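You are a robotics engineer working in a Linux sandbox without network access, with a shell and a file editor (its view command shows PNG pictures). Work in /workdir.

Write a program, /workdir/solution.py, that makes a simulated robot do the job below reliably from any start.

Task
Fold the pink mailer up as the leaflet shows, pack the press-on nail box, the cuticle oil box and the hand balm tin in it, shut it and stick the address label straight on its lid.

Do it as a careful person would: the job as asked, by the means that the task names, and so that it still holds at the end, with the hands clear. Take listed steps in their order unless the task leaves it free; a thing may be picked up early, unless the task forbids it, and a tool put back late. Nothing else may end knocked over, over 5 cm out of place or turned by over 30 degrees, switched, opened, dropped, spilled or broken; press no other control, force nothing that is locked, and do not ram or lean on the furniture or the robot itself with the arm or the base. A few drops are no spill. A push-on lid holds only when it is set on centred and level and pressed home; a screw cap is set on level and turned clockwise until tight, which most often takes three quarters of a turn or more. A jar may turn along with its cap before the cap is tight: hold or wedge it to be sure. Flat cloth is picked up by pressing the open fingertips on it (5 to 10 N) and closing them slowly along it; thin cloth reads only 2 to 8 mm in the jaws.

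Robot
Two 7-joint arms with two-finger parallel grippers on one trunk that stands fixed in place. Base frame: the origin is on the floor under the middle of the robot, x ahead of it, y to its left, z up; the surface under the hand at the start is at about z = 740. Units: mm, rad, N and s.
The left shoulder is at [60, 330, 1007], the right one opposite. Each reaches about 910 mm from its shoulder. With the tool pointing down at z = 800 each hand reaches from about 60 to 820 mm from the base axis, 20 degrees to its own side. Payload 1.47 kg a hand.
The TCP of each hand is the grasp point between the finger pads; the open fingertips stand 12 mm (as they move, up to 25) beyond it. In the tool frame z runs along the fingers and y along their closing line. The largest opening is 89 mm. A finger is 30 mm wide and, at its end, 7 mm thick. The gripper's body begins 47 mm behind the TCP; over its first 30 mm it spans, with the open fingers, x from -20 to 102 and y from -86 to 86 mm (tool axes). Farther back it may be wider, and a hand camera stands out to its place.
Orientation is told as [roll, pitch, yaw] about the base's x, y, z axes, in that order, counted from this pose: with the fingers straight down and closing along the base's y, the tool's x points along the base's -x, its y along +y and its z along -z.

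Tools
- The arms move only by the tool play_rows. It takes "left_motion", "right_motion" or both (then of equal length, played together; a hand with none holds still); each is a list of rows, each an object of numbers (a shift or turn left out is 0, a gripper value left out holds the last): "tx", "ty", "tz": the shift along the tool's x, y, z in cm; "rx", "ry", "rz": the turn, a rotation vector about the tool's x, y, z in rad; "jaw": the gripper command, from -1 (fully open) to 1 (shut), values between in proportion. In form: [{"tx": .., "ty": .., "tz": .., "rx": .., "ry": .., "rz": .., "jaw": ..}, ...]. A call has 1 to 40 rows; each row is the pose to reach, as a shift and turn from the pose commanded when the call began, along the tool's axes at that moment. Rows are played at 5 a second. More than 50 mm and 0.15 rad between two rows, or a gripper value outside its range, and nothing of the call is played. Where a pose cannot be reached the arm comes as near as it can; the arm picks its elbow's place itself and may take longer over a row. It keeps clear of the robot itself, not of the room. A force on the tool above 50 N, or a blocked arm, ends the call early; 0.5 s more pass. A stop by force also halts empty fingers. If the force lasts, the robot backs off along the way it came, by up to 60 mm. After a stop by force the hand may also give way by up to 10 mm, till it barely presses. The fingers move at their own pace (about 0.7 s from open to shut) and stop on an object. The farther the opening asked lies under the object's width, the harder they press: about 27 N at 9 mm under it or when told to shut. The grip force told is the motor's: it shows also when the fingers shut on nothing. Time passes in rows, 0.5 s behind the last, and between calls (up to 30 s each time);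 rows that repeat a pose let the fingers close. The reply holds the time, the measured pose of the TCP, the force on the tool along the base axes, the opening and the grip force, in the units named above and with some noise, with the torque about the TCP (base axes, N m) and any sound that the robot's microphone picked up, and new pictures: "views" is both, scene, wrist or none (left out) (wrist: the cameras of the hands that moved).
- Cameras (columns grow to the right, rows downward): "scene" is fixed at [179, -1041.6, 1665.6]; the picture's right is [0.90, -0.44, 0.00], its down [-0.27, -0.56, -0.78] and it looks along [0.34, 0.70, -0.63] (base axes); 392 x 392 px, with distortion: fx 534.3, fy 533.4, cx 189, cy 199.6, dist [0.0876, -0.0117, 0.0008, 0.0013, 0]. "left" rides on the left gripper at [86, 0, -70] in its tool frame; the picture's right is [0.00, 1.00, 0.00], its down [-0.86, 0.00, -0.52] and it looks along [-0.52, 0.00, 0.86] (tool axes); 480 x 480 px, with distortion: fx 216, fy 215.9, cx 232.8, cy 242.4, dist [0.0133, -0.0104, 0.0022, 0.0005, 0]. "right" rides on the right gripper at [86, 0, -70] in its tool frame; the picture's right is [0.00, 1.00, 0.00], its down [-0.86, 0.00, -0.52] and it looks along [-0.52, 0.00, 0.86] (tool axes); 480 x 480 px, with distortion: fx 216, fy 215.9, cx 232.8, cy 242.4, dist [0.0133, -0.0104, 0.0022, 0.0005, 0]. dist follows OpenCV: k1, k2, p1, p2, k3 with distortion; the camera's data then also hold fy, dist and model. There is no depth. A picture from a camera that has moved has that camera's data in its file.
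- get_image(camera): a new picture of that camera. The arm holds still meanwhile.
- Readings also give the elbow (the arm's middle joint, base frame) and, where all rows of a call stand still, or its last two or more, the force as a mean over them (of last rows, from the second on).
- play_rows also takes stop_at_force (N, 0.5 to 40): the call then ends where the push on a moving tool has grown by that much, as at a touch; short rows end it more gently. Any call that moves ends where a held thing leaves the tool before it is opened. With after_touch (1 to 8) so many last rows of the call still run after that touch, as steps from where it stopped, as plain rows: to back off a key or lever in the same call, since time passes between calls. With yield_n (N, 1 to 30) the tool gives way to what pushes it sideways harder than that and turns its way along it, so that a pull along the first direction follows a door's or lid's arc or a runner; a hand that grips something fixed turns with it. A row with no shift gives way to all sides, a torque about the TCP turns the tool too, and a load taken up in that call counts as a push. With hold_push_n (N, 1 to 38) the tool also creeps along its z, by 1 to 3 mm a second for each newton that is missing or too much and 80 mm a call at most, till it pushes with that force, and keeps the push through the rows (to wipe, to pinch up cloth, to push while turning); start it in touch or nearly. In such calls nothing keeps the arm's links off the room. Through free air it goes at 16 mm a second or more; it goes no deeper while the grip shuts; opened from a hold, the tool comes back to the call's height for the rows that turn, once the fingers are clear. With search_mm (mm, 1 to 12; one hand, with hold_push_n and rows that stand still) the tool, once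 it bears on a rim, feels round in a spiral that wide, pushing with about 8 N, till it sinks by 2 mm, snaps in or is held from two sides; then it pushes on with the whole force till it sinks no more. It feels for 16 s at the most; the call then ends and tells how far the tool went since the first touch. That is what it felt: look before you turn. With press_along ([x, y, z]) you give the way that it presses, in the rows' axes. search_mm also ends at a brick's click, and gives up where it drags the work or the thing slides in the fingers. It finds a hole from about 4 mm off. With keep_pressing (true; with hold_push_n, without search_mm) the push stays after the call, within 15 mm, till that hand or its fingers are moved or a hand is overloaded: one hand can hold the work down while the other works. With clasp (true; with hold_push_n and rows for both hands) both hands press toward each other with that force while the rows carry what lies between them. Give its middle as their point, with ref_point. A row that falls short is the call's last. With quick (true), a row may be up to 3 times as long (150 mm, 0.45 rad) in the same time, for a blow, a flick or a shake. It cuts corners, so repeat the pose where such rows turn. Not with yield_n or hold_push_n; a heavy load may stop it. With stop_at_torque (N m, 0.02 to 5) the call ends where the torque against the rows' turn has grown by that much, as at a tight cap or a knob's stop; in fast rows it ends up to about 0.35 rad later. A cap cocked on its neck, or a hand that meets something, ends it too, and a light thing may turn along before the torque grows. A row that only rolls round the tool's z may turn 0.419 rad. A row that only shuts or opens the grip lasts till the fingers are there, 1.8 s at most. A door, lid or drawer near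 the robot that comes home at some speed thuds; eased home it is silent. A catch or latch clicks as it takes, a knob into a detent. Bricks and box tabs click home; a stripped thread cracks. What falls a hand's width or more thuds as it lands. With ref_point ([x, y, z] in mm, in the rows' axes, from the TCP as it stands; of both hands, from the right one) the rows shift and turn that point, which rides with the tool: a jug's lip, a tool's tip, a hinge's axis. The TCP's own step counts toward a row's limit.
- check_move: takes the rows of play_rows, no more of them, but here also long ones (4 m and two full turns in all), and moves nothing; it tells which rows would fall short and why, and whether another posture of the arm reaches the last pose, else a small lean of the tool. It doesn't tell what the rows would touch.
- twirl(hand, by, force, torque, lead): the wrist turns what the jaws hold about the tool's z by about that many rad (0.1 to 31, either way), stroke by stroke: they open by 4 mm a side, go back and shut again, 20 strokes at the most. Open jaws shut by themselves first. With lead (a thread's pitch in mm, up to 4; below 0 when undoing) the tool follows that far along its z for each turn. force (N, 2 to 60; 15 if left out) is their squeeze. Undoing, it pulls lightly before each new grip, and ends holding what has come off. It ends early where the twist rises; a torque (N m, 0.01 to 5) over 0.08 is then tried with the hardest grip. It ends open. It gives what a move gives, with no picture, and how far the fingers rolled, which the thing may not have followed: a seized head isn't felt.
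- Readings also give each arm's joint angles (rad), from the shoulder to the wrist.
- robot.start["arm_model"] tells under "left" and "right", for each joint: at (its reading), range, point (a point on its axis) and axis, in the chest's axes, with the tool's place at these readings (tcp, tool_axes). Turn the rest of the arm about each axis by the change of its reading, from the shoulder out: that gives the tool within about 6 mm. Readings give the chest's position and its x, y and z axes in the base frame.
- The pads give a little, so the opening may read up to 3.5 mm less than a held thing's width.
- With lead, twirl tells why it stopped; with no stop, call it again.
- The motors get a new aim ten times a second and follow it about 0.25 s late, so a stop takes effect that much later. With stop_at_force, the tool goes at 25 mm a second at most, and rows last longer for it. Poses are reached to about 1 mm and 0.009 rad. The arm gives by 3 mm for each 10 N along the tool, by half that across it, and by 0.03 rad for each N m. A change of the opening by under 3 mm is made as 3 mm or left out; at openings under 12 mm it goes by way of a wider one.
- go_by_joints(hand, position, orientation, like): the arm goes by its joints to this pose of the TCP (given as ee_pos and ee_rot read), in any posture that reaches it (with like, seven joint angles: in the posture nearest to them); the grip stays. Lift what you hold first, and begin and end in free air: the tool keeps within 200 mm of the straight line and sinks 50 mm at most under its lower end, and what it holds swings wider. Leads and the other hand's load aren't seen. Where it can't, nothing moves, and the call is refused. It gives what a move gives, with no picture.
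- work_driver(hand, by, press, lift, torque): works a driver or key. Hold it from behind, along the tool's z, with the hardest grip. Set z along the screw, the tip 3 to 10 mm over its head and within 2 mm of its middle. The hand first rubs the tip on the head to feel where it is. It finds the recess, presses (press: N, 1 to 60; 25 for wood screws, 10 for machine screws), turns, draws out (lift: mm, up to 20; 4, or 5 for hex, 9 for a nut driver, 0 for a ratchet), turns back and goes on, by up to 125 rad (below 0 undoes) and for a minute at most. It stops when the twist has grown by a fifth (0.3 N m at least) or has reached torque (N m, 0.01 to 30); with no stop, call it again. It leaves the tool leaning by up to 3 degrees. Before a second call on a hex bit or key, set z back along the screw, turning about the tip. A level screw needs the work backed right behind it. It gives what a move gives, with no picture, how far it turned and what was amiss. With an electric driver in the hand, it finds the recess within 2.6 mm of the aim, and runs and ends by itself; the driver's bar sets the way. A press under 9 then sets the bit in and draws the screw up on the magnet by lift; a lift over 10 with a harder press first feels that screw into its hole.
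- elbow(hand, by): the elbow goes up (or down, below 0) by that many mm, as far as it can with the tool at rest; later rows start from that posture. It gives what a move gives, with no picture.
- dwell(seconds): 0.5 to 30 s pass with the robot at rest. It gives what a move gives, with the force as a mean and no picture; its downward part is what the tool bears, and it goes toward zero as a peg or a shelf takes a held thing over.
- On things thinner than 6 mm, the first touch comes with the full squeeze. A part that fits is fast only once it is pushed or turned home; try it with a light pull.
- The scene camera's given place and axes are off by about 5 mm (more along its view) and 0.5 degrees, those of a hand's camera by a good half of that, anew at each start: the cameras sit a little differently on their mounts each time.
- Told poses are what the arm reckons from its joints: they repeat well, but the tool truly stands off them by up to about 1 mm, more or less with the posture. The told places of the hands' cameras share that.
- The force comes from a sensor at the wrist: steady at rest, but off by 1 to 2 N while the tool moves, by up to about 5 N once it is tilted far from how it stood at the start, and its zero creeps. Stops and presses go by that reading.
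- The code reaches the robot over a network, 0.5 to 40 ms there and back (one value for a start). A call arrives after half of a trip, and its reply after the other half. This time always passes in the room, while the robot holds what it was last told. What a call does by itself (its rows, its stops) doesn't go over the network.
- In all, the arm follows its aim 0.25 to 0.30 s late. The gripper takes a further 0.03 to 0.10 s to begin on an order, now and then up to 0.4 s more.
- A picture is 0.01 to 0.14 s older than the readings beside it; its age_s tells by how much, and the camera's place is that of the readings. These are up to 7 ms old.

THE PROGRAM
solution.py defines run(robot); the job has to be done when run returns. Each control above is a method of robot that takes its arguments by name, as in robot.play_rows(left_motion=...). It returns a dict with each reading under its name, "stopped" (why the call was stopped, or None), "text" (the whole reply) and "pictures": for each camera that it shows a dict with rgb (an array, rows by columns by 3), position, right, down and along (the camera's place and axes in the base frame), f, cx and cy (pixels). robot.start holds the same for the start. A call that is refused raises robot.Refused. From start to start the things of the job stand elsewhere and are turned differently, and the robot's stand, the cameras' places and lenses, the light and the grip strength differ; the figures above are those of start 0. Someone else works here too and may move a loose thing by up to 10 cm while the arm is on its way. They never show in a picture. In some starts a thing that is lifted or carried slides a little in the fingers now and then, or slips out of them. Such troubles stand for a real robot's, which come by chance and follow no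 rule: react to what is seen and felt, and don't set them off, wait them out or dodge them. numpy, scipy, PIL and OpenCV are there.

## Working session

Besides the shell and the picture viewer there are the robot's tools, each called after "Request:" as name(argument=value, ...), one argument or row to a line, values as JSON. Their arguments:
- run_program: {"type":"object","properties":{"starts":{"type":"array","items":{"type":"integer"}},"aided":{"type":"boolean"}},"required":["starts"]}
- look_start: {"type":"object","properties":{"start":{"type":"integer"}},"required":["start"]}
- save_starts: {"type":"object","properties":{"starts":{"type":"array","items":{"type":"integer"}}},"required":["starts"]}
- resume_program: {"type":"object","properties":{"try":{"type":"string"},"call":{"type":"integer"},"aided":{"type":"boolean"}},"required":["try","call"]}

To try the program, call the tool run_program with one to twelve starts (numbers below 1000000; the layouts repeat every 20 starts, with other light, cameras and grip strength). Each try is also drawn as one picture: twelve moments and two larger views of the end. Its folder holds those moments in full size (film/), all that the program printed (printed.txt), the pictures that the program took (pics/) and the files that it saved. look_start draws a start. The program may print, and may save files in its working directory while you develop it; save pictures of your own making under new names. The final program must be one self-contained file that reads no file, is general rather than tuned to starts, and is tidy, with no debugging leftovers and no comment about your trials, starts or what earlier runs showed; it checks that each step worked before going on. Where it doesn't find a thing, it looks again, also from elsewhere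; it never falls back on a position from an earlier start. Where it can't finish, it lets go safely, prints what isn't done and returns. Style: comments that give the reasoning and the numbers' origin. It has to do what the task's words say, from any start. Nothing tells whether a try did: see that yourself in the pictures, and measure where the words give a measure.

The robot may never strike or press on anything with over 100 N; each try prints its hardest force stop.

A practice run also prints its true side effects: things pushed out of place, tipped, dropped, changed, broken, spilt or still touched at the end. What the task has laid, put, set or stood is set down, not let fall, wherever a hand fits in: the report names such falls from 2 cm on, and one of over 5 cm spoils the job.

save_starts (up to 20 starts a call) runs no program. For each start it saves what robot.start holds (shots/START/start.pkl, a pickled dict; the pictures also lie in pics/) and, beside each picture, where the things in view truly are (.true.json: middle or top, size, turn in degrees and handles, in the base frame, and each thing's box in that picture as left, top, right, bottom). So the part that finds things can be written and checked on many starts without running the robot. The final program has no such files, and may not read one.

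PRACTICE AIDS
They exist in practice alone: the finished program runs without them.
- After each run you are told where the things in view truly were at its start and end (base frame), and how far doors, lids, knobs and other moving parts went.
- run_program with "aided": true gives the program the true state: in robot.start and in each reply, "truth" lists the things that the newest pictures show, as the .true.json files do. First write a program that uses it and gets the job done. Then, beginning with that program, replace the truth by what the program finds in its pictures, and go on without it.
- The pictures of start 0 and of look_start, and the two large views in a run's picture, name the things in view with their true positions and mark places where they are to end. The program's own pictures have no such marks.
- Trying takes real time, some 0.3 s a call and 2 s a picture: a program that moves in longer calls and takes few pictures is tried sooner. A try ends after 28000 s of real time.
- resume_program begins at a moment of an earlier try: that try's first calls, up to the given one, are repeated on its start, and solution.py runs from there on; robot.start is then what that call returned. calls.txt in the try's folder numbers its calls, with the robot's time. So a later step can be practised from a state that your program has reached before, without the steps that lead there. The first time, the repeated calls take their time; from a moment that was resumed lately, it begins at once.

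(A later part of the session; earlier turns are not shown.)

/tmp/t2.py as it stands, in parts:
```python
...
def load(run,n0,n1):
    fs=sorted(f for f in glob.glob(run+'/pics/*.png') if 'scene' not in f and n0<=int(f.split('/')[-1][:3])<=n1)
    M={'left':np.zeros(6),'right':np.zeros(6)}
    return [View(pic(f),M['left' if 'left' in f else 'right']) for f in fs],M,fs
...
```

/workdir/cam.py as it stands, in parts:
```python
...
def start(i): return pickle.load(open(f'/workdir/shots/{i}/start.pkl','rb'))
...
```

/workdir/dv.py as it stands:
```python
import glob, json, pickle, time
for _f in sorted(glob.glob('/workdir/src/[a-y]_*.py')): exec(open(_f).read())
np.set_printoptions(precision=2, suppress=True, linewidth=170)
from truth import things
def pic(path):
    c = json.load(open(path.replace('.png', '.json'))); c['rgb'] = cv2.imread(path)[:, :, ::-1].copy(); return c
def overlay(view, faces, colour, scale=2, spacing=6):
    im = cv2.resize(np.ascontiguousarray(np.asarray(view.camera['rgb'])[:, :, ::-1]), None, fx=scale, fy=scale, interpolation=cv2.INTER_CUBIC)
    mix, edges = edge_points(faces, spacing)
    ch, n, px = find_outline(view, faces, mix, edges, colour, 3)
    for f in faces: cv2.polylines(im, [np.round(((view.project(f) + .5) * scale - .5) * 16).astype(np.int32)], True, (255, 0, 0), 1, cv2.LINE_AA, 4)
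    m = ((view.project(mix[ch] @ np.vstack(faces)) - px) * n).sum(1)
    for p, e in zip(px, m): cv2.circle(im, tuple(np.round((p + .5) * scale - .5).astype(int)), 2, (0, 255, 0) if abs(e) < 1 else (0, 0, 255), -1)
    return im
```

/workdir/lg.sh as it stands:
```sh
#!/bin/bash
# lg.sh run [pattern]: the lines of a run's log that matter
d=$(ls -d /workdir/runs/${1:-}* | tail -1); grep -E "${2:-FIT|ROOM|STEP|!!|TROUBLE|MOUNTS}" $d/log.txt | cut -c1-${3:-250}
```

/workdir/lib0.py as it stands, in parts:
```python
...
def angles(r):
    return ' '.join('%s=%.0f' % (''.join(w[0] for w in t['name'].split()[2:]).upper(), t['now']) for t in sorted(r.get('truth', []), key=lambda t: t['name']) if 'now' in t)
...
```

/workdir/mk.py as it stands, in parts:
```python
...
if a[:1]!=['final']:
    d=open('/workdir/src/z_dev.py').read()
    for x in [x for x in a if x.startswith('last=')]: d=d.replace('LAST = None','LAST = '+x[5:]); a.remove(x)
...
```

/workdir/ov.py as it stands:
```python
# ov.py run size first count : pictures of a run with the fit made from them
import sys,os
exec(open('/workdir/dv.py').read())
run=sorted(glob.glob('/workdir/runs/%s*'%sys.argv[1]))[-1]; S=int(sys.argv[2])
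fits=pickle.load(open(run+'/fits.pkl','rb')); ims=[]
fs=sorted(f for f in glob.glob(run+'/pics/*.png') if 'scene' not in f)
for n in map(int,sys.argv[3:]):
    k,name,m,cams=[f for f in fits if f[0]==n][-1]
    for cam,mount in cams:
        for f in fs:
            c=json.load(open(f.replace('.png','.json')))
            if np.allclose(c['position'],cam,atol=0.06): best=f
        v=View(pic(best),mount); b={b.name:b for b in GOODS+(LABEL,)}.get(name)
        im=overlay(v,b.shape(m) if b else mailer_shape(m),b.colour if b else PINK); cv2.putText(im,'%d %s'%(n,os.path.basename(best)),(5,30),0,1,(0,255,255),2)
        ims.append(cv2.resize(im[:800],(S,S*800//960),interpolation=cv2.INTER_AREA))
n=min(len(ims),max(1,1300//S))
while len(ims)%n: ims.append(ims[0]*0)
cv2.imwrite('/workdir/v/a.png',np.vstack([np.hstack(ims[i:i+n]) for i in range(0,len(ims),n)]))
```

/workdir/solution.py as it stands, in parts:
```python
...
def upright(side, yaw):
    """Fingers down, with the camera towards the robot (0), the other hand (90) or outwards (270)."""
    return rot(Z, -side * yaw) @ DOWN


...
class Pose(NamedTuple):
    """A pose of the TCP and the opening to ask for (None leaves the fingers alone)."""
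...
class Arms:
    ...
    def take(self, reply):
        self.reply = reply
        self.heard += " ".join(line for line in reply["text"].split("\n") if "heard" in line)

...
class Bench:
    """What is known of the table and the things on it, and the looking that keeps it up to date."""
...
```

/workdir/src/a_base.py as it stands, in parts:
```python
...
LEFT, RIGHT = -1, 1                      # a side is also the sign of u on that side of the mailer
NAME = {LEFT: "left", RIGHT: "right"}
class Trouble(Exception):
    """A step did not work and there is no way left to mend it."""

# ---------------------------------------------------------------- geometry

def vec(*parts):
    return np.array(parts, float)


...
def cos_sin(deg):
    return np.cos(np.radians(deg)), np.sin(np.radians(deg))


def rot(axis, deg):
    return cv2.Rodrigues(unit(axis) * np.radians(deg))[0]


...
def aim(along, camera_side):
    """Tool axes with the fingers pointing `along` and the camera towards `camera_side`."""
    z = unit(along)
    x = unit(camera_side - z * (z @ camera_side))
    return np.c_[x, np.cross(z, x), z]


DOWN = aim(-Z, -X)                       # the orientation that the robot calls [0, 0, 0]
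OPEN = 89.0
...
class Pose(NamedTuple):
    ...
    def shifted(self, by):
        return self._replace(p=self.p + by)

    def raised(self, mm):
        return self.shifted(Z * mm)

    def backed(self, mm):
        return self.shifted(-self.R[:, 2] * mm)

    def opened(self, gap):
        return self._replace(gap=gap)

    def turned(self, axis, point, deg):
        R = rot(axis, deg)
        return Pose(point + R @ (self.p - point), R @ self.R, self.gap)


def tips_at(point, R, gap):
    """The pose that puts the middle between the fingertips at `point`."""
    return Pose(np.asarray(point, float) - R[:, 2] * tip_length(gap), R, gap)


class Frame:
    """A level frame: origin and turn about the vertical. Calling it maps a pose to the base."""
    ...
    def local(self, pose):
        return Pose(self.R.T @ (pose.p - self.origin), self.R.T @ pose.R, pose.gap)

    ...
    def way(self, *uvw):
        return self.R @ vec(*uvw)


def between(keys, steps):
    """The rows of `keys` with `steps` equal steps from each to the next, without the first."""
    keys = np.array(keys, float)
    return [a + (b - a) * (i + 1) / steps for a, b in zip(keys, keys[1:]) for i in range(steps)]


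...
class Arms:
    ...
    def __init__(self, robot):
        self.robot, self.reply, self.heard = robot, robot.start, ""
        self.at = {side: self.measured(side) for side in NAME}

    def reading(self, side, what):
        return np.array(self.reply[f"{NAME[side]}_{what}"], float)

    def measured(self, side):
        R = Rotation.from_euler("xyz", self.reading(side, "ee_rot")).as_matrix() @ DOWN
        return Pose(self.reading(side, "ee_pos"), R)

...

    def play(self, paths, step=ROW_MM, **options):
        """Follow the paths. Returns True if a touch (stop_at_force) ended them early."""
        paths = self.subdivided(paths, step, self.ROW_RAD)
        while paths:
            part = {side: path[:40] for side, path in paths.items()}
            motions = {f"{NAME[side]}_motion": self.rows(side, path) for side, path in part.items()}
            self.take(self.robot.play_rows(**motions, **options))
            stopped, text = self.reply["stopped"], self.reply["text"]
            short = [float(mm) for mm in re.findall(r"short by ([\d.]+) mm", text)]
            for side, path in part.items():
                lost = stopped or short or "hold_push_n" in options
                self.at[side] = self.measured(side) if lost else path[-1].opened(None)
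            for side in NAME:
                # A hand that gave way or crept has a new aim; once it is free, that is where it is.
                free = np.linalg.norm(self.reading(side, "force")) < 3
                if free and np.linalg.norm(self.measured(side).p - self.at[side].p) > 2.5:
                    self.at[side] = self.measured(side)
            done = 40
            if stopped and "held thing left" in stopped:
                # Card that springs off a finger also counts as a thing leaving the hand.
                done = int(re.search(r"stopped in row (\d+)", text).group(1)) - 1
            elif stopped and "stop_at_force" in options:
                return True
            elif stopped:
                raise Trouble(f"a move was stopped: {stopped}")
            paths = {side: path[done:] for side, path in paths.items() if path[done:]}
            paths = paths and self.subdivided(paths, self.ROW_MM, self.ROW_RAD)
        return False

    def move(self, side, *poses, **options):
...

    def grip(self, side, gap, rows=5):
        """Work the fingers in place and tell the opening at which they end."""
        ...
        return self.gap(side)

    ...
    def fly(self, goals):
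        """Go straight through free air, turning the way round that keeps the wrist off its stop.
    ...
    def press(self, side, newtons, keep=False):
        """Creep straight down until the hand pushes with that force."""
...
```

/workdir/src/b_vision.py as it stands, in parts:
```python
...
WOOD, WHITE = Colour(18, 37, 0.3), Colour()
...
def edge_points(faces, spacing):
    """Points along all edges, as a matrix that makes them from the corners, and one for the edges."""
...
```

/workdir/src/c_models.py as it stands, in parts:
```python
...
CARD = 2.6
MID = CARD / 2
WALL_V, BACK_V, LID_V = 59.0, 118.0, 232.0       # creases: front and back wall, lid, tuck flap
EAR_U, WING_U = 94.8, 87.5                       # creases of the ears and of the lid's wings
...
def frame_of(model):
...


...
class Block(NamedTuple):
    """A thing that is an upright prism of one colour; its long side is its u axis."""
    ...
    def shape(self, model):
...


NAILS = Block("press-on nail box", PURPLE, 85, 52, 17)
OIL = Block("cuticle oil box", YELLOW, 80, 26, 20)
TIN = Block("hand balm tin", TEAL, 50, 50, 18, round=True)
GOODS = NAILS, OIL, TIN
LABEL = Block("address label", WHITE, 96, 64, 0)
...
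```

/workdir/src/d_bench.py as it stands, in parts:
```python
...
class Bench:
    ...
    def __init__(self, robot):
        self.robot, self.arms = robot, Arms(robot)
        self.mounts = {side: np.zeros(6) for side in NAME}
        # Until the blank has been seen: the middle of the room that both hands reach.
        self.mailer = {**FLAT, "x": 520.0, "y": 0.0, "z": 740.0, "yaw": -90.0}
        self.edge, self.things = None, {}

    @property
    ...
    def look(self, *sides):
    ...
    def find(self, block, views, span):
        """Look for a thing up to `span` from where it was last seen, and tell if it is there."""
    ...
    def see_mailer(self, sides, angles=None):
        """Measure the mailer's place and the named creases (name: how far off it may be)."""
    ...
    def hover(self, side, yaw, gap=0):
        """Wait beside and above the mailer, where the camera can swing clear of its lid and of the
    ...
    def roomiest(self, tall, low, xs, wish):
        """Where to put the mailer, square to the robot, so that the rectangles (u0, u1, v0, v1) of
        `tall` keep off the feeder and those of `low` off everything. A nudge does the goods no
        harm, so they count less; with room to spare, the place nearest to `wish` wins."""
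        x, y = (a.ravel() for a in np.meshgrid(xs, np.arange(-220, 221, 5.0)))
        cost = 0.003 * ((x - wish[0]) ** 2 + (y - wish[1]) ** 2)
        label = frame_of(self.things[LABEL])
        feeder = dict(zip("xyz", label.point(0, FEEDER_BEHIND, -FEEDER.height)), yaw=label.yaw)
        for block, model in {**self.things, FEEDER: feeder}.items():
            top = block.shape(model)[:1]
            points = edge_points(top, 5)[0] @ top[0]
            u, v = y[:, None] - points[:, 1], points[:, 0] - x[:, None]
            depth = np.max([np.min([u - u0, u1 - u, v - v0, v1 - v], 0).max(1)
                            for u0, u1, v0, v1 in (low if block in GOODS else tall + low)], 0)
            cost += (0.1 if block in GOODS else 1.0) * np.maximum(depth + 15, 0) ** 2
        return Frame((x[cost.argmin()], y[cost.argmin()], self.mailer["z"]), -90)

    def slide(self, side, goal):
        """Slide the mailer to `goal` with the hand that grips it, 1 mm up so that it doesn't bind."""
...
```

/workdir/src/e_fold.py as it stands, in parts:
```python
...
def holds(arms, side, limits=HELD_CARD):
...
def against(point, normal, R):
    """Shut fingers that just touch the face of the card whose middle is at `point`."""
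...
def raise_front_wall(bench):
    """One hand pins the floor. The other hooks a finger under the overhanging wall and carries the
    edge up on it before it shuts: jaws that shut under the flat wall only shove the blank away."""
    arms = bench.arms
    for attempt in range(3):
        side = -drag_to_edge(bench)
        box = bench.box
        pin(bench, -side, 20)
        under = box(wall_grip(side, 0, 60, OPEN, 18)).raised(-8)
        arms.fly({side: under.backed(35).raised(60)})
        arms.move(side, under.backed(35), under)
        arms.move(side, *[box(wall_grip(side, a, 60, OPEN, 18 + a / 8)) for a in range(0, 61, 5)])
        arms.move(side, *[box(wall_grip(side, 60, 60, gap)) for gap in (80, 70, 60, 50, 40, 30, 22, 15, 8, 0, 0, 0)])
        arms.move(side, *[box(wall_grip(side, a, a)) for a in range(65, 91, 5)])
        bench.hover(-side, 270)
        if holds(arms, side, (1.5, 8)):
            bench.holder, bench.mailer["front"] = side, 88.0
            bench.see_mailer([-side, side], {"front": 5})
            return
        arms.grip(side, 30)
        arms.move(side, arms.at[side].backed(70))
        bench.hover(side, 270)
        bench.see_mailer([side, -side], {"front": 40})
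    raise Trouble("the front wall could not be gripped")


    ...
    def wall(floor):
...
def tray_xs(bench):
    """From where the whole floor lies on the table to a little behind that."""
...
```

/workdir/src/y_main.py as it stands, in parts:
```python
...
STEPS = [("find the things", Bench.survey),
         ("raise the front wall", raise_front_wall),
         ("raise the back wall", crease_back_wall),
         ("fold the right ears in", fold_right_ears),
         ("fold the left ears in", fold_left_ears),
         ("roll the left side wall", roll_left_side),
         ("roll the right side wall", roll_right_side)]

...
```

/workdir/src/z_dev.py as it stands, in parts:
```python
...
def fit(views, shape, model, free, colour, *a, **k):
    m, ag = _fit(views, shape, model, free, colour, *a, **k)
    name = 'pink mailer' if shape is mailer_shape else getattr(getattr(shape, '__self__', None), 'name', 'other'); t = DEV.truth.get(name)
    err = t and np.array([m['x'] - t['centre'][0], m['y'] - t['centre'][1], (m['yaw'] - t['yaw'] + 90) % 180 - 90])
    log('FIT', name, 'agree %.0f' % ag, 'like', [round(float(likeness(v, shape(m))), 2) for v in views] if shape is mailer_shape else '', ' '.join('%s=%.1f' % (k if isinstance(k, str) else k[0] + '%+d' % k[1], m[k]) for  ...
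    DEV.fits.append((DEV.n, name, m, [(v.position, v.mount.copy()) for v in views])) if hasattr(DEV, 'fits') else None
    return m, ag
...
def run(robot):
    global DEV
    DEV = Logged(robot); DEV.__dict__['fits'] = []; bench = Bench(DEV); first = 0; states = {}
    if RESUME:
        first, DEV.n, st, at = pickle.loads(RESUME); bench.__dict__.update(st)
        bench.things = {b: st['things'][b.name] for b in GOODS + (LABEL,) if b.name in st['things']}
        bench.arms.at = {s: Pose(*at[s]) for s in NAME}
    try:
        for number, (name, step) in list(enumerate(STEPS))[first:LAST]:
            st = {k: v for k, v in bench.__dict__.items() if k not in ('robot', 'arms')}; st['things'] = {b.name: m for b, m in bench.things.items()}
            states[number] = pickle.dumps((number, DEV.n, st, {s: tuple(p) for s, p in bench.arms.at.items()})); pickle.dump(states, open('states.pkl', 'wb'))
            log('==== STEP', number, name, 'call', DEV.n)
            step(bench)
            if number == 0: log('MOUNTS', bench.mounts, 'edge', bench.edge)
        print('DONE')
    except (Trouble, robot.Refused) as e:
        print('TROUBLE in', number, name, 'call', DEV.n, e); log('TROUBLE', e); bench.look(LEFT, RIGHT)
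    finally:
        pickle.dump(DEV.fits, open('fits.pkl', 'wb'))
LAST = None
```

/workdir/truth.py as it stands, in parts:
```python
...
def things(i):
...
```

```bash
cd /workdir; python3 - <<'E'
s=open('src/a_base.py').read()
s=s.replace('''    def play(self, paths, step=ROW_MM, **options):
        """Follow the paths. Returns True if a touch (stop_at_force) ended them early."""''','''    def play(self, paths, step=ROW_MM, **options):
        """Follow the paths. Returns True if a touch (stop_at_force) ended them early."""''')
s=s.replace('''            if stopped and "held thing left" in stopped:
                # Card that springs off a finger also counts as a thing leaving the hand.
''','''            if stopped and "held thing left" in stopped and self.carrying:
                raise Slipped()
            elif stopped and "held thing left" in stopped:
                # Card that springs off a finger also counts as a thing leaving the hand.
''')
s=s.replace('''        self.robot, self.reply, self.heard = robot, robot.start, ""
''','''        self.robot, self.reply, self.heard, self.carrying = robot, robot.start, "", False
''')
s=s.replace('''

# ---------------------------------------------------------------- geometry''','''

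class Slipped(Trouble):
    """What was being carried has left the fingers."""

    def __init__(self):
        super().__init__("the thing in the hand slipped out")


# ---------------------------------------------------------------- geometry''')
s+='''
    def ease(self, side):
        """Give way until the load is gone: the arm yields 0.3 mm/N along the tool, half that across."""
        R = self.at[side].R
        self.move(side, self.at[side].shifted(R @ (R.T @ self.reading(side, "force") * (0.15, 0.15, 0.3))))
'''
open('src/a_base.py','w').write(s)
s=open('src/e_fold.py').read()
s=s.replace('''            bench.holder, bench.mailer["front"] = side, 88.0
''','''            arms.ease(side)
            bench.holder, bench.mailer["front"] = side, 88.0
''')
open('src/e_fold.py','w').write(s)
s=open('src/d_bench.py').read()
s=s.replace("        self.edge, self.things = None, {}\n","        self.edge, self.things, self.holder = None, {}, None\n")
open('src/d_bench.py','w').write(s)
s=open('src/y_main.py').read()
s=s.replace('''roll_right_side)]''','''roll_right_side),
         ("pack the goods", pack_goods),
         ("fold the lid's flaps", crease_lid),
         ("shut the lid", shut_lid),
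         ("stick the label on", stick_label)]''')
open('src/y_main.py','w').write(s)
E
cat > src/f_pack.py <<'E'


# ---------------------------------------------------------------- packing
# The goods lie side by side within 73 mm of the middle, which leaves room for the lid's wings.
# For each: u and v where it is lowered, the hand's turn, and the u to which it is then slid; the
# finger beside the oil box nudges the nail box over. The turn keeps the hand off wall and lid.

PLACES = {NAILS: (-34, 2, 0, -34), OIL: (25, 5, 0, 4), TIN: (46, 0, 55, 46)}
LEANING = rot(Y, -8) @ DOWN                      # leans the hand away from the standing lid
TIP_HEIGHT = 5.0                                 # fingertips above a thing's underside
TRAY_HEIGHT = 62.0


def place_tray(bench):
    """Slide the tray to where it stays, with room for the left hand to pick and for the right hand
    to lie level with the label, and let go of it."""
    goal = bench.roomiest([(0, 400, -70, 20), (0, 190, -100, 90)], [(-270, 100, -130, 130)],
                          tray_xs(bench), (450, -60))
    bench.slide(RIGHT, goal)
    bench.arms.grip(RIGHT, 30, rows=4)
    bench.arms.move(RIGHT, bench.arms.at[RIGHT].raised(85))
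    bench.hover(RIGHT, 35)


def grasp(bench, good):
    """The grasp across the thing, of the possible turns the one that keeps the fingers clearest of
    its neighbours and the camera off the lid, and otherwise needs the least turning later."""
    model, box = bench.things[good], bench.box
    others = np.vstack([block.border(there) for block, there in bench.things.items() if block is not good])

    def pose(yaw):
        return tips_at(frame_of(model).point(0, 0, TIP_HEIGHT), rot(Z, yaw) @ LEANING, good.width)

    def cost(yaw):
        p, R, _ = pose(yaw)
        beside = np.abs((others - p) @ R)[:, :2] - (15, good.width / 2 + 20)
        u, v, _ = box.R.T @ (p + R @ vec(86, 0, -70) - box.origin)
        to_lid = np.hypot(max(abs(u) - 135, 0), v - 61)
        return yaw + 100 * max(5 - beside.max(1).min(), 0) + 100 * max(45 - to_lid, 0)

    yaws = np.arange(25, 326, 10) if good.round else (model["yaw"] - 10) % 180 + vec(10, 190)
    return pose(min(yaws, key=cost))


def locate(bench, good):
    """Find the thing again from straight above. If it has been moved, look wider from higher up."""
    for height, span in ((110, 40), (260, 200), (330, 350)):
        bench.arms.fly({LEFT: grasp(bench, good).raised(height).opened(min(good.width + 30, OPEN))})
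        before = frame_of(bench.things[good]).origin
        if bench.find(good, bench.look(LEFT), span):
            return height == 110 and np.linalg.norm(frame_of(bench.things[good]).origin - before) < 15
    raise Trouble(f"the {good.name} was not found")


def pick(bench, good):
    """Take the thing off the table, and tell if that worked."""
    arms = bench.arms
    if not locate(bench, good):
        return False
    pose = grasp(bench, good).opened(good.width + 14)
    arms.fly({LEFT: pose.raised(good.height + 8)})
    if not arms.move(LEFT, pose, stop_at_force=5):
        # 4 mm under its width is about the lightest grip that these jaws have.
        if abs(arms.grip(LEFT, good.width - 4) - good.width) < 3.6:
            return True
        arms.grip(LEFT, good.width + 14)
    arms.move(LEFT, arms.at[LEFT].raised(60))
    return False


def put_in(bench, good):
    """Carry the thing low over the table, lift it over the side wall and set it down by touch."""
    arms, box = bench.arms, bench.box
    u, v, turn, final_u = PLACES[good]

    def at(u, v, w, turn=turn):
        R = rot(Z, 90 + turn) @ LEANING
        return box(tips_at((u, v, w + TIP_HEIGHT), R, good.width)).opened(None)

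    arms.carrying = True
    arms.move(LEFT, arms.at[LEFT].raised(30))
    arms.fly({LEFT: at(-215, -10, 30, max(turn, 30))})
    arms.move(LEFT, at(-165, -5, TRAY_HEIGHT + 14), at(u, v - 4, TRAY_HEIGHT + 14), at(u, v, 30))
    if arms.move(LEFT, at(u, v, -2), stop_at_force=3) and final_u != u:
        arms.move(LEFT, arms.at[LEFT].raised(2), arms.at[LEFT].raised(2).shifted(box.way(final_u - u, 0, 0)), step=8)
        arms.move(LEFT, arms.at[LEFT].raised(-4), stop_at_force=3)
    arms.carrying = False
    arms.grip(LEFT, good.width + 6, rows=4)
    out = arms.at[LEFT].shifted(box.way(0, -5, 85))
    arms.move(LEFT, out)
    bench.things[good] = dict(zip("xyz", box.point(final_u, v, CARD)), yaw=box.yaw + 90)


def pack_goods(bench):
    place_tray(bench)
    for good in GOODS:
        bench.hover(LEFT, 35)
        bench.see_mailer([LEFT, RIGHT], {"back": 2, "lid": 4})
        for attempt in range(6):
            if pick(bench, good):
                put_in(bench, good)
                break
        else:
            raise Trouble(f"the {good.name} could not be picked up")
E
cat > src/g_shut.py <<'E'


# ---------------------------------------------------------------- shutting

LID_AT = vec(0, 61.5, 60.3)                      # the lid's crease, with the back wall upright
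LID_LENGTH = LID_V - BACK_V


def slanted(side):
    """Fingers pointing in and down from that side, closing across the standing lid."""
    return aim((-side, 0, -1), side * X)


def wing_sweep(side, wing):
    """Shut fingers behind a wing of the standing lid, 32 mm from its crease."""
    c, s = cos_sin(wing)
    return against(vec(side * (WING_U + 32 * c), LID_AT[1] - 32 * s, 128), vec(side * s, c, 0), slanted(side))


def wing_pinch(side, wing):
    """Open jaws with one finger on the wing and the other behind the lid, ready to squeeze."""
    c, s = cos_sin(wing)
    turn = rot(Z, side * np.interp(wing, (100, 150), (25, 0)))
    R, across, normal = turn @ slanted(side), turn @ Y, vec(side * s, c, 0)
    front = vec(side * (WING_U + 26 * c), LID_AT[1] - 26 * s, 122) + normal * (MID + 15 * abs(R[:, 0] @ normal))
    gap = (LID_AT[1] + np.interp(wing, (100, 150), (18, 4)) - front[1]) / across[1]
    return tips_at(front + across * gap / 2, R, gap)


def flap_sweep(side, flap):
    """Shut fingers behind the tuck flap of the standing lid, 34 mm from its crease."""
    c, s = cos_sin(flap)
    point = LID_AT + vec(side * 10, 0.5 - 34 * s, LID_LENGTH + 34 * c)
    return against(point, vec(0, c, s), aim(-Z, side * X))


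def closing_side(bench):
    """The hand on whose side the mailer stands has the reach to work over its middle."""
    return LEFT if bench.mailer["y"] > 0 else RIGHT


def crease_lid(bench):
    """Fold the tuck flap and both wings far enough to stay inside the walls. The mailer is light,
    so one hand always holds the lid. The first wing is squeezed flat, and that squeeze is the hold
    while the other hand folds the second."""
    arms, side = bench.arms, closing_side(bench)
    for s in NAME:
        bench.hover(s, 270, 40 * (s != side))
    bench.see_mailer([LEFT, RIGHT], {"back": 2, "lid": 4})
    box = bench.box

    def fold_wing(s, top):
        arms.fly({s: box(wing_sweep(s, -25)).shifted(box.way(s * 60, 0, 60))})
        path = [box(wing_sweep(s, a)) for a in (-25, *range(-10, top, 12), top, top, *range(top - 20, 59, -20))]
        arms.move(s, *path, path[-1].shifted(box.way(s * 50, 0, 50)))

    hold = box(tips_at((-side * 74, LID_AT[1], 112), slanted(-side), 0))
    arms.fly({-side: hold.backed(90).opened(40)})
    arms.move(-side, hold.opened(40))
    arms.grip(-side, 0)
    if not holds(arms, -side):
        raise Trouble("the lid could not be gripped")

    path = [box(flap_sweep(side, a)) for a in (-20, *range(-10, 161, 10), 160, *range(140, 39, -20))]
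    arms.move(side, arms.at[side].raised(90))
    arms.fly({side: path[0].raised(50)})
    arms.move(side, *path, path[-1].raised(30), path[-1].shifted(box.way(side * 150, 30, 60)))

    fold_wing(side, 150)
    arms.fly({side: box(wing_pinch(side, 65)).backed(70)})
    arms.move(side, *[box(wing_pinch(side, a)) for a in (65, *range(72, 161, 8))])
    arms.move(side, *[box(tips_at((side * (WING_U - 24), LID_AT[1] - 2, 122), slanted(side), 0))] * 5)
    if not holds(arms, side, (3.5, 12)):
        raise Trouble("the lid's wing could not be squeezed flat")

    arms.grip(-side, 30, rows=4)
    arms.move(-side, hold.backed(90).opened(30))
    fold_wing(-side, 190)
    path = [box(wing_pinch(side, a)) for a in range(160, 59, -20)]
    arms.move(side, *path, path[-1].backed(60))
    bench.mailer.update({"flap": 78.0, ("wing", side): 103.0, ("wing", -side): 85.0})


def cage(side, lid, flap, out):
    """Jaws over the crease between lid and tuck flap, with the lid `lid` degrees short of shut: the
    rear fingertip is on the lid, the front one on the flap, `out` from the crease."""
    c, s = cos_sin(lid)
    crease, normal = vec(side * 10, 59.5 - LID_LENGTH * c, LID_AT[2] + LID_LENGTH * s), vec(0, s, c)
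    tilt = rot(X, -0.7 * max(0, lid - flap / 2))
    c, s = cos_sin(lid - flap)
    front = crease + vec(0, -c, s) * out + vec(0, s, c) * MID
    gap = (MID - (front - crease) @ normal) / (tilt @ Y @ normal)
    return tips_at(front + tilt @ Y * gap / 2, aim(tilt @ -Z, side * X), gap)


def lid_push(side, lid):
    """The rear fingertip on the lid near its front edge, the front one clear of the front wall."""
    c, s = cos_sin(lid)
    front = 59.5 - LID_LENGTH * c - 14
    rear = 59.5 - (LID_LENGTH - 50) * c + MID * s
    w = LID_AT[2] + (LID_LENGTH - 50) * s + MID * c
    return tips_at((side * 10, (front + rear) / 2, w), aim(-Z, side * X), rear - front)


# How far the lid is short of shut, the flap's fold, and the front finger's place on the flap. The
# flap is bent in past square just while its end passes the front wall.
CLOSING = [(86, 72, 30), (70, 80, 32), (50, 90, 30), (35, 102, 28), (24, 106, 24), (17, 102, 19)]


def shut_lid(bench):
    arms, side = bench.arms, closing_side(bench)
    for s in NAME:
        bench.hover(s, 270)
    bench.see_mailer([LEFT, RIGHT], {"back": 2, "lid": 6, "flap": 8, ("wing", LEFT): 8, ("wing", RIGHT): 8})
    box = bench.box
    over = box(cage(side, 86, 66, 30))
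    over = over.opened(over.gap + 16)
    arms.move(side, arms.at[side].raised(50))
    arms.fly({side: over.raised(50)})
    arms.move(side, over, *[box(cage(side, *key)) for key in (CLOSING[0], *between(CLOSING, 4))])
    arms.move(side, *[box(lid_push(side, a)) for a in (14, 11, 8, 6, 4, 2, 1, 0, -1, -2, -3)], stop_at_force=15)
    arms.move(side, arms.at[side].raised(15), step=5)
    arms.move(side, arms.at[side].raised(60))
    bench.hover(side, 270)
    bench.mailer.update({"lid": 90.0, "flap": 90.0, ("wing", LEFT): 90.0, ("wing", RIGHT): 90.0})
    bench.see_mailer([LEFT, RIGHT], {"lid": 5})
    if bench.mailer["lid"] < 85:
        raise Trouble("the lid did not stay shut")
E
cat > src/h_label.py <<'E'


# ---------------------------------------------------------------- the label
# The label's frame is like the mailer's: u along its length, v towards the feeder. It is handled as
# three stiff thirds that bend at u = 16 and u = -16. A straight pull would drag the feeder along;
# peeled from its right end it comes off with a few newtons.

THIRD = LABEL.length / 3
BEND = vec(THIRD / 2, 0, 0)
PINCH = vec(34, -27, 0)                          # on the strip that stands out from the feeder
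ON_LID = (20, 0, 62.5)                           # the label's middle, as the leaflet shows it


def label_grip(roll, bend=BEND, gap=0):
    """Level fingers on the label's right third, which is rolled up by `roll` about its bend; the
    bend is then brought to `bend`."""
    return tips_at(PINCH, aim(-X, Y), 0).turned(-Y, BEND, roll).shifted(bend - BEND).opened(gap)


def arc(centre_u, radius, deg):
    c, s = cos_sin(deg)
    return vec(centre_u + radius * c, 0, radius * s)


def hanging_label_shape(model):
    """The label hanging from the fingers, with its thirds sloping down by three angles."""
    frame, ends = frame_of(model), [BEND + arc(0, THIRD, model["held"]), BEND]
    for slope in (model["middle"], model["free"]):
        ends.append(ends[-1] - arc(0, THIRD, slope))
    ends, half = np.array(ends) @ frame.R.T + frame.origin, frame.way(0, LABEL.width / 2, 0)
    return [vec(a - half, a + half, b + half, b - half) for a, b in zip(ends, ends[1:])]


def peel_label(bench):
    arms = bench.arms
    for attempt in range(4):
        was = frame_of(bench.things[LABEL])
        arms.fly({RIGHT: was(tips_at((0, -10, 120 + 60 * attempt), aim(-Z, Y), 24))})
        views = bench.look(RIGHT)
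        if not bench.find(LABEL, views, 200):
            continue
        label = frame_of(bench.things[LABEL])
        arms.fly({RIGHT: label(label_grip(40, gap=24)).raised(60)})
        views += bench.look(RIGHT)
        model, agreeing = fit(views, LABEL.shape, bench.things[LABEL], dict(x=3, y=3, z=1, yaw=2), WHITE, spacing=4)
        if agreeing < 150:
            continue
        bench.things[LABEL], label = model, frame_of(model)
        beside = label(label_grip(0, gap=24)).backed(35)
        arms.move(RIGHT, beside.raised(50), beside, label(label_grip(0, gap=24)))
        arms.grip(RIGHT, 0)
        arms.carrying = True
        second = arc(-THIRD / 2, THIRD, 40)
        bends = [arc(-THIRD / 2, THIRD, a) for a in np.linspace(0, 40, 13)]
        bends += [second + arc(-THIRD, THIRD, a) for a in np.linspace(0, 40, 13)]
        arms.move(RIGHT, *[label(label_grip(a)) for a in range(4, 41, 4)],
                  *[label(label_grip(40, bend)) for bend in bends])
        arms.move(RIGHT, arms.at[RIGHT].raised(40))
        return
    raise Trouble("the label was not found")


def stick_label(bench):
    arms = bench.arms
    peel_label(bench)
    box = bench.box
    lid = Frame(box.point(*ON_LID), box.yaw)
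    arms.fly({RIGHT: lid(label_grip(10, BEND + 70 * Z)), LEFT: lid(tips_at((-30, 0, 150), aim(-Z, -X), 60))})
    model = dict(zip("xyz", lid.point(0, 0, 70)), yaw=lid.yaw, held=10.0, middle=22.0, free=30.0)
    model, agreeing = fit(bench.look(LEFT), hanging_label_shape, model,
                          dict(x=4, y=4, yaw=5, middle=10, free=10), WHITE, spacing=4)
    # Lay the hand's path so that the label as it really hangs, not as it was meant to, lands square.
    seen = Frame((model["x"], model["y"], lid.origin[2]), model["yaw"])

    def laying(roll, bend):
        return lid(seen.local(lid(label_grip(roll, bend))))

    def dab(u, v, w, gap=0):
        return lid(tips_at((u, v, w), aim((0.35, 0, -1), -X), gap))

    # The free end touches first; the bend then swings down about it, so that the label lies flat.
    arms.play({RIGHT: [laying(10, arc(-48, 63.8, 26) + 6 * Z)], LEFT: [dab(-THIRD, 0, 70)]})
    arms.move(RIGHT, *[laying(np.interp(a, (3, 26), (40, 10)), arc(-48, 63.8, a)) for a in range(26, -1, -2)])
    arms.move(LEFT, dab(-THIRD, 0, 5))
    arms.press(LEFT, 10, keep=True)
    arms.carrying = False
    arms.grip(RIGHT, 8, rows=4)
    away = arms.at[RIGHT].backed(35)
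    arms.move(RIGHT, away, step=8)
    arms.move(RIGHT, away.backed(40).raised(120))
    # Dab each third down, in the middle and with parted fingertips along both edges.
    depth = lid.local(arms.measured(LEFT)).p[2] - lid.local(dab(-THIRD, 0, 0)).p[2] - 2
    arms.move(LEFT, arms.at[LEFT].raised(15))
    for gap in (0, 36):
        arms.move(LEFT, *[dab(u, 0, w, gap) for u in (-THIRD, 0, THIRD) for w in (12, 12, 4, depth, depth, depth, 12)])
    arms.move(LEFT, arms.at[LEFT].raised(110))
    model = dict(zip("xyz", lid.origin), yaw=lid.yaw)
    model, agreeing = fit(bench.look(LEFT), LABEL.shape, model, dict(x=5, y=5, yaw=5), WHITE, spacing=4)
E
python3 - <<'E'
s=open('/workdir/src/c_models.py').read()
s=s.replace('''

NAILS = Block(''','''
    def border(self, model):
        """Points all round its top."""
        top = self.shape(model)[0]
        return edge_points([top], 5)[0] @ top


NAILS = Block(''')
open('/workdir/src/c_models.py','w').write(s)
s=open('/workdir/src/d_bench.py').read()
s=s.replace('''            top = block.shape(model)[:1]
            points = edge_points(top, 5)[0] @ top[0]
''','''            points = block.border(model)
''')
open('/workdir/src/d_bench.py','w').write(s)
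s=open('/workdir/src/z_dev.py').read()
s=s.replace("""        for number, (name, step) in list(enumerate(STEPS))[first:LAST]:""","""        for number, (name, step) in list(enumerate(STEPS + [('end', lambda b: None)]))[first:LAST]:""")
s=s.replace("getattr(getattr(shape, '__self__', None), 'name', 'other')","getattr(getattr(shape, '__self__', None), 'name', 'address label')")
open('/workdir/src/z_dev.py','w').write(s)
E
python3 mk.py 058 6
```

```text
/workdir/runs/058_start0 call 119
```

```bash
cd /workdir; head -14 runs/058_start0/calls.txt | cut -c1-120; sed -n '116,123p' runs/058_start0/calls.txt | cut -c1-120; grep -E "^#(1|2|3|4|5|6|7|8|9|118|119|120) " runs/058_start0/log.txt | cut -c1-100
```

```text
1 1.8 s play_rows
2 1.9 s get_image
3 1.9 s get_image
4 4.5 s play_rows
5 4.5 s get_image
6 4.6 s get_image
7 7.4 s play_rows
8 7.4 s get_image
9 7.5 s get_image
10 10.3 s play_rows
11 10.3 s get_image
12 10.4 s get_image
13 14.5 s play_rows
14 16.8 s play_rows
116 211.6 s play_rows
117 214.2 s play_rows
118 215.7 s play_rows
119 216.6 s play_rows
120 218.8 s play_rows
121 220.3 s play_rows
122 220.3 s get_image
123 220.4 s get_image
#1 survey:553/fly:218 t=1.8  l5r5  
#2 picture left
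#3 picture right
#4 survey:553/fly:218 t=4.5  l10r10  
#5 picture left
#6 picture right
#7 survey:553/fly:218 t=7.4  l11r11  
#8 picture left
#9 picture right
#118 roll_left_side:919/roll_side:902/grip:194 t=215.7  r4  
#119 roll_left_side:919/roll_side:903 t=216.6  r2  
#120 roll_right_side:924/slide:621 t=218.8  l8  
```

Request:
resume_program(
  try="058_start0",
  call=119,
  aided=true,
)

```text
start 0: the program ran to its end; ended at 336 s after 85 calls; force stops 0; side effects: none; picture: runs/059_start0/film.png
truly, at the start (base frame, mm): pink mailer middle [543.0, -113.0, 741.0], turned -74.0 degrees; press-on nail box middle [511.0, 213.0, 748.0], turned -100.0 degrees; pink mailer inside top [546.0, -112.0, 743.0], turned -74.0 degrees; cuticle oil box middle [623.0, 210.0, 750.0], turned 48.0 degrees; hand balm tin middle [696.0, 126.0, 749.0], turned -86.0 degrees; address label middle [532.0, -436.0, 815.0], turned -99.0 degrees; pink mailer right outer wall middle [579.0, -236.0, 741.0], turned to -0.0 degrees (shut 90.0, open 0.0); pink mailer right front ear middle [493.0, -254.0, 741.0], turned to -0.0 degrees (shut 90.0, open 0.0); pink mailer right wall top middle [588.0, -267.0, 741.0], turned to 0.0 degrees (shut 90.0, open 0.0); pink mailer right inner wall middle [597.0, -298.0, 741.0], turned to 0.0 degrees (shut 90.0, open 0.0); pink mailer right back ear middle [660.0, -205.0, 741.0], turned to 0.0 degrees (shut 90.0, open 0.0); pink mailer front wall middle [458.0, -138.0, 741.0], turned to 0.0 degrees (shut 90.0, open 0.0); label feeder middle [583.0, -443.0, 777.0], turned -99.0 degrees; pink mailer back wall middle [628.0, -88.0, 741.0], turned to -0.0 degrees (shut 90.0, open 0.0); pink mailer left inner wall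 middle [488.0, 72.0, 741.0], turned to 0.0 degrees (shut 90.0, open 0.0); pink mailer left wall top middle [497.0, 41.0, 741.0], turned to 0.0 degrees (shut 90.0, open 0.0)
truly, at the end (base frame, mm): pink mailer middle [448.0, -120.0, 741.0], turned -90.0 degrees; press-on nail box middle [452.0, -70.0, 751.0], turned -180.0 degrees; pink mailer inside top [452.0, -120.0, 743.0], turned -90.0 degrees; cuticle oil box middle [452.0, -127.0, 753.0], turned 0.0 degrees; hand balm tin middle [449.0, -168.0, 752.0], turned -55.0 degrees; address label middle [532.0, -436.0, 815.0], turned -99.0 degrees; pink mailer left lid wing middle [510.0, -11.0, 859.0], turned to -1.5 degrees (shut 90.0, open 0.0); pink mailer right lid wing middle [510.0, -228.0, 859.0], turned to 0.6 degrees (shut 90.0, open 0.0); pink mailer left wall top middle [447.0, -24.0, 801.0], turned to 80.7 degrees (shut 90.0, open 0.0); pink mailer right wall top middle [448.0, -215.0, 801.0], turned to 81.2 degrees (shut 90.0, open 0.0); pink mailer left outer wall middle [447.0, -21.0, 771.0], turned to 89.6 degrees (shut 90.0, open 0.0); pink mailer right outer wall middle [449.0, -218.0, 771.0], turned to 89.6 degrees (shut 90.0, open 0.0); pink mailer left inner wall middle [447.0, -28.0, 773.0], turned to 98.5 degrees (shut 90.0, open 0.0); pink mailer right front ear middle [416.0, -215.0, 770.0], turned to 89.5 degrees (shut 90.0, open 0.0); pink mailer right inner wall middle [448.0, -211.0, 773.0], turned to 98.0 degrees (shut 90.0, open 0.0); pink mailer right back ear middle [482.0, -215.0, 770.0], turned to 89.5 degrees (shut 90.0, open 0.0)
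truly, parts that move: pink mailer right outer wall turns from 90 (shut) to 0 (open) degrees: -0 at the start, -2.2 to 90.1 on the way, 89.6 at the end; pink mailer right front ear turns from 90 (shut) to 0 (open) degrees: -0 at the start, -1.4 to 90.7 on the way, 89.5 at the end; pink mailer right wall top turns from 90 (shut) to 0 (open) degrees: 0 at the start, 0 to 98.9 on the way, 81.2 at the end; pink mailer right inner wall turns from 90 (shut) to 0 (open) degrees: 0 at the start, 0 to 100.2 on the way, 98 at the end; pink mailer right back ear turns from 90 (shut) to 0 (open) degrees: 0 at the start, 0 to 90.7 on the way, 89.5 at the end; pink mailer front wall turns from 90 (shut) to 0 (open) degrees: 0 at the start, -22 to 93.4 on the way, 89.9 at the end; pink mailer back wall turns from 90 (shut) to 0 (open) degrees: -0 at the start, -4.9 to 95.9 on the way, 89.2 at the end; pink mailer left inner wall turns from 90 (shut) to 0 (open) degrees: 0 at the start, 0 to 100.3 on the way, 98.5 at the end
TROUBLE in 8 fold the lid's flaps call 202 the mailer does not look as it should
```

```bash
cd /workdir; ./lg.sh
```

```text
==== STEP 6 roll the right side wall call 119
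ROOM [448.6  40.  740.3]
FIT pink mailer agree 525 like [0.99, 0.96] x=449.2 y=35.4 yaw=-90.0 back=88.2 lid=-1.7 front=88.2 ERR [ 0.2 -3.6  0. ] BW=87 FW=91 LBE=90 LFE=90 LIW=100 LOW=90 LWT=80 RBE=80 RFE=84
#130 roll_right_side:944/roll_side:924 t=240.8  r4  !! heard: click, click
==== STEP 7 pack the goods call 133
ROOM [ 448.6 -120.   740.3]
FIT pink mailer agree 375 like [0.95, 0.99] x=447.1 y=-122.9 yaw=-89.8 back=89.1 lid=-0.1 ERR [ 0.1 -2.9  0.2] BW=89 FW=90 LBE=90 LFE=90 LIW=98 LOW=90 LWT=81 RBE=90 RFE=90 RIW=98 ROW=90 RWT=81
FIT press-on nail box agree 444 like  x=511.7 y=212.6 yaw=-100.6 ERR [ 0.7 -0.4 -0.6] 
#149 pack_goods:1045/put_in:1028 t=267.1  l1 stop_at_force=3 !! stopped in row 1 (left hand): the force on the tool changed by as much as was asked; the commanded pose now lies on the row's line, as far along as the tool got
FIT pink mailer agree 330 like [0.93, 0.99] x=447.9 y=-123.0 yaw=-89.8 back=89.5 lid=-0.0 ERR [ 0.9 -3.   0.2] BW=89 FW=90 LBE=90 LFE=90 LIW=98 LOW=90 LWT=81 RBE=90 RFE=90 RIW=98 ROW=90 RWT=81
FIT cuticle oil box agree 484 like  x=623.3 y=208.9 yaw=-132.5 ERR [ 0.3 -1.1 -0.5] 
FIT cuticle oil box agree 104 like  x=586.4 y=266.7 yaw=-132.1 ERR [-29.6 -35.3   2.9] 
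FIT cuticle oil box agree 360 like  x=617.3 y=300.8 yaw=-134.1 ERR [ 1.3 -1.2  0.9] 
FIT cuticle oil box agree 516 like  x=616.9 y=301.9 yaw=-135.2 ERR [ 0.9 -0.1 -0.2] 
#174 pack_goods:1045/put_in:1028 t=296.0  l1 stop_at_force=3 !! stopped in row 1 (left hand): the force on the tool changed by as much as was asked; the commanded pose now lies on the row's line, as far along as the tool got
#176 pack_goods:1045/put_in:1030 t=298.4  l1 stop_at_force=3 !! stopped in row 1 (left hand): the force on the tool changed by as much as was asked; the commanded pose now lies on the row's line, as far along as the tool got
FIT pink mailer agree 369 like [0.89, 0.93] x=447.3 y=-122.7 yaw=-89.7 back=89.9 lid=-0.5 ERR [ 0.3 -3.7  0.3] BW=89 FW=90 LBE=90 LFE=90 LIW=98 LOW=90 LWT=81 RBE=90 RFE=90 RIW=98 ROW=90 RWT=81
FIT hand balm tin agree 332 like  x=696.1 y=125.3 yaw=-3.8 ERR [ 0.1 -0.7 82.2] 
#190 pack_goods:1045/put_in:1028 t=316.8  l1 stop_at_force=3 !! stopped in row 1 (left hand): the force on the tool changed by as much as was asked; the commanded pose now lies on the row's line, as far along as the tool got
==== STEP 8 fold the lid's flaps call 192
FIT pink mailer agree 558 like [0.91, 0.78] x=449.2 y=-117.6 yaw=-89.2 back=89.3 lid=0.4 ERR [1.2 2.4 0.8] BW=89 FW=90 LBE=90 LFE=90 LIW=98 LOW=90 LWT=81 RBE=90 RFE=90 RIW=98 ROW=90 RWT=81
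FIT pink mailer agree 414 like [0.91, 0.8] x=449.1 y=-118.4 yaw=-89.9 back=89.3 lid=-0.1 ERR [1.1 1.6 0.1] BW=89 FW=90 LBE=90 LFE=90 LIW=98 LOW=90 LWT=81 RBE=90 RFE=90 RIW=98 ROW=90 RWT=81
FIT pink mailer agree 450 like [0.9, 0.76] x=449.0 y=-119.0 yaw=-89.9 back=89.4 lid=-0.5 ERR [1.  1.  0.1] BW=89 FW=90 LBE=90 LFE=90 LIW=98 LOW=90 LWT=81 RBE=90 RFE=90 RIW=98 ROW=90 RWT=81
TROUBLE the mailer does not look as it should
```

```bash
cd /workdir; python3 - <<'E'
import pickle
print([(f[0],f[1][:6]) for f in pickle.load(open('/workdir/runs/059_start0/fits.pkl','rb'))])
E
python3 ov.py 059 430 200 182 2>&1 | tail -3
```

```text
[(123, 'pink m'), (140, 'pink m'), (142, 'press-'), (154, 'pink m'), (156, 'cuticl'), (163, 'cuticl'), (165, 'cuticl'), (167, 'cuticl'), (181, 'pink m'), (183, 'hand b'), (198, 'pink m'), (198, 'pink m'), (200, 'pink m')]
    k,name,m,cams=[f for f in fits if f[0]==n][-1]
                  ~~~~~~~~~~~~~~~~~~~~~~~~~~~~^^^^
IndexError: list index out of range
```

```bash
cd /workdir; python3 ov.py 059 430 200 181 163 165 2>&1 | tail -3
```

```text
(no output)
```

View /workdir/v/a.png

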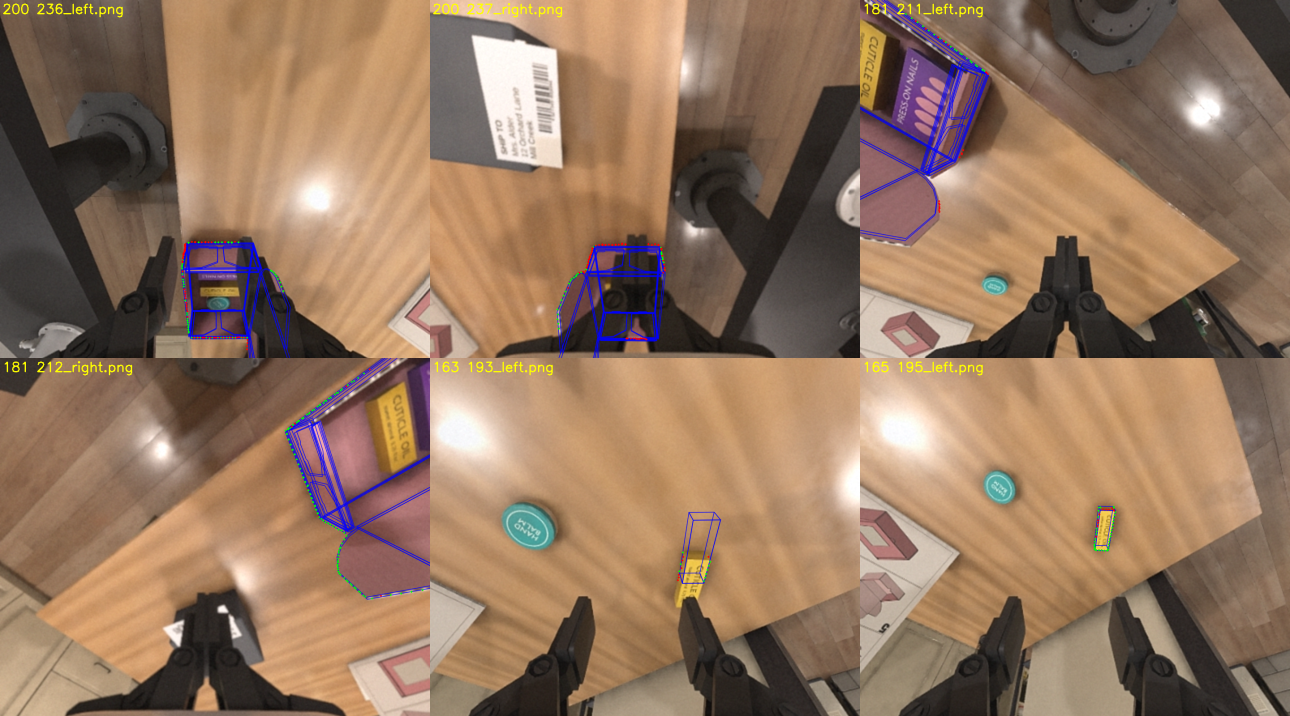

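```bash
cd /workdir
cat src/[a-d]_*.py > solution.py; cat >> solution.py <<'E'
def run(robot):
    b = Bench(robot); arms = b.arms
    m = [t for t in robot.start['truth'] if t['name'] == 'pink mailer'][0]
    x, y = min(m['centre'][0], 520), np.clip(m['centre'][1], -120, 120)
    for yaw, height, dx, dy in ((25, 270, 40, 150), (110, 200, 0, 175), (190, 270, -40, 150), (270, 170, 0, 150), (280, 280, 40, 110)):
        arms.fly({s: Pose(vec(x + dx, y - s * dy, 740 + height), upright(s, yaw), 60) for s in NAME})
        b.look(LEFT, RIGHT); arms.take(robot.dwell(seconds=0.5)); b.look(LEFT, RIGHT)
E
```

```text
(no output)
```

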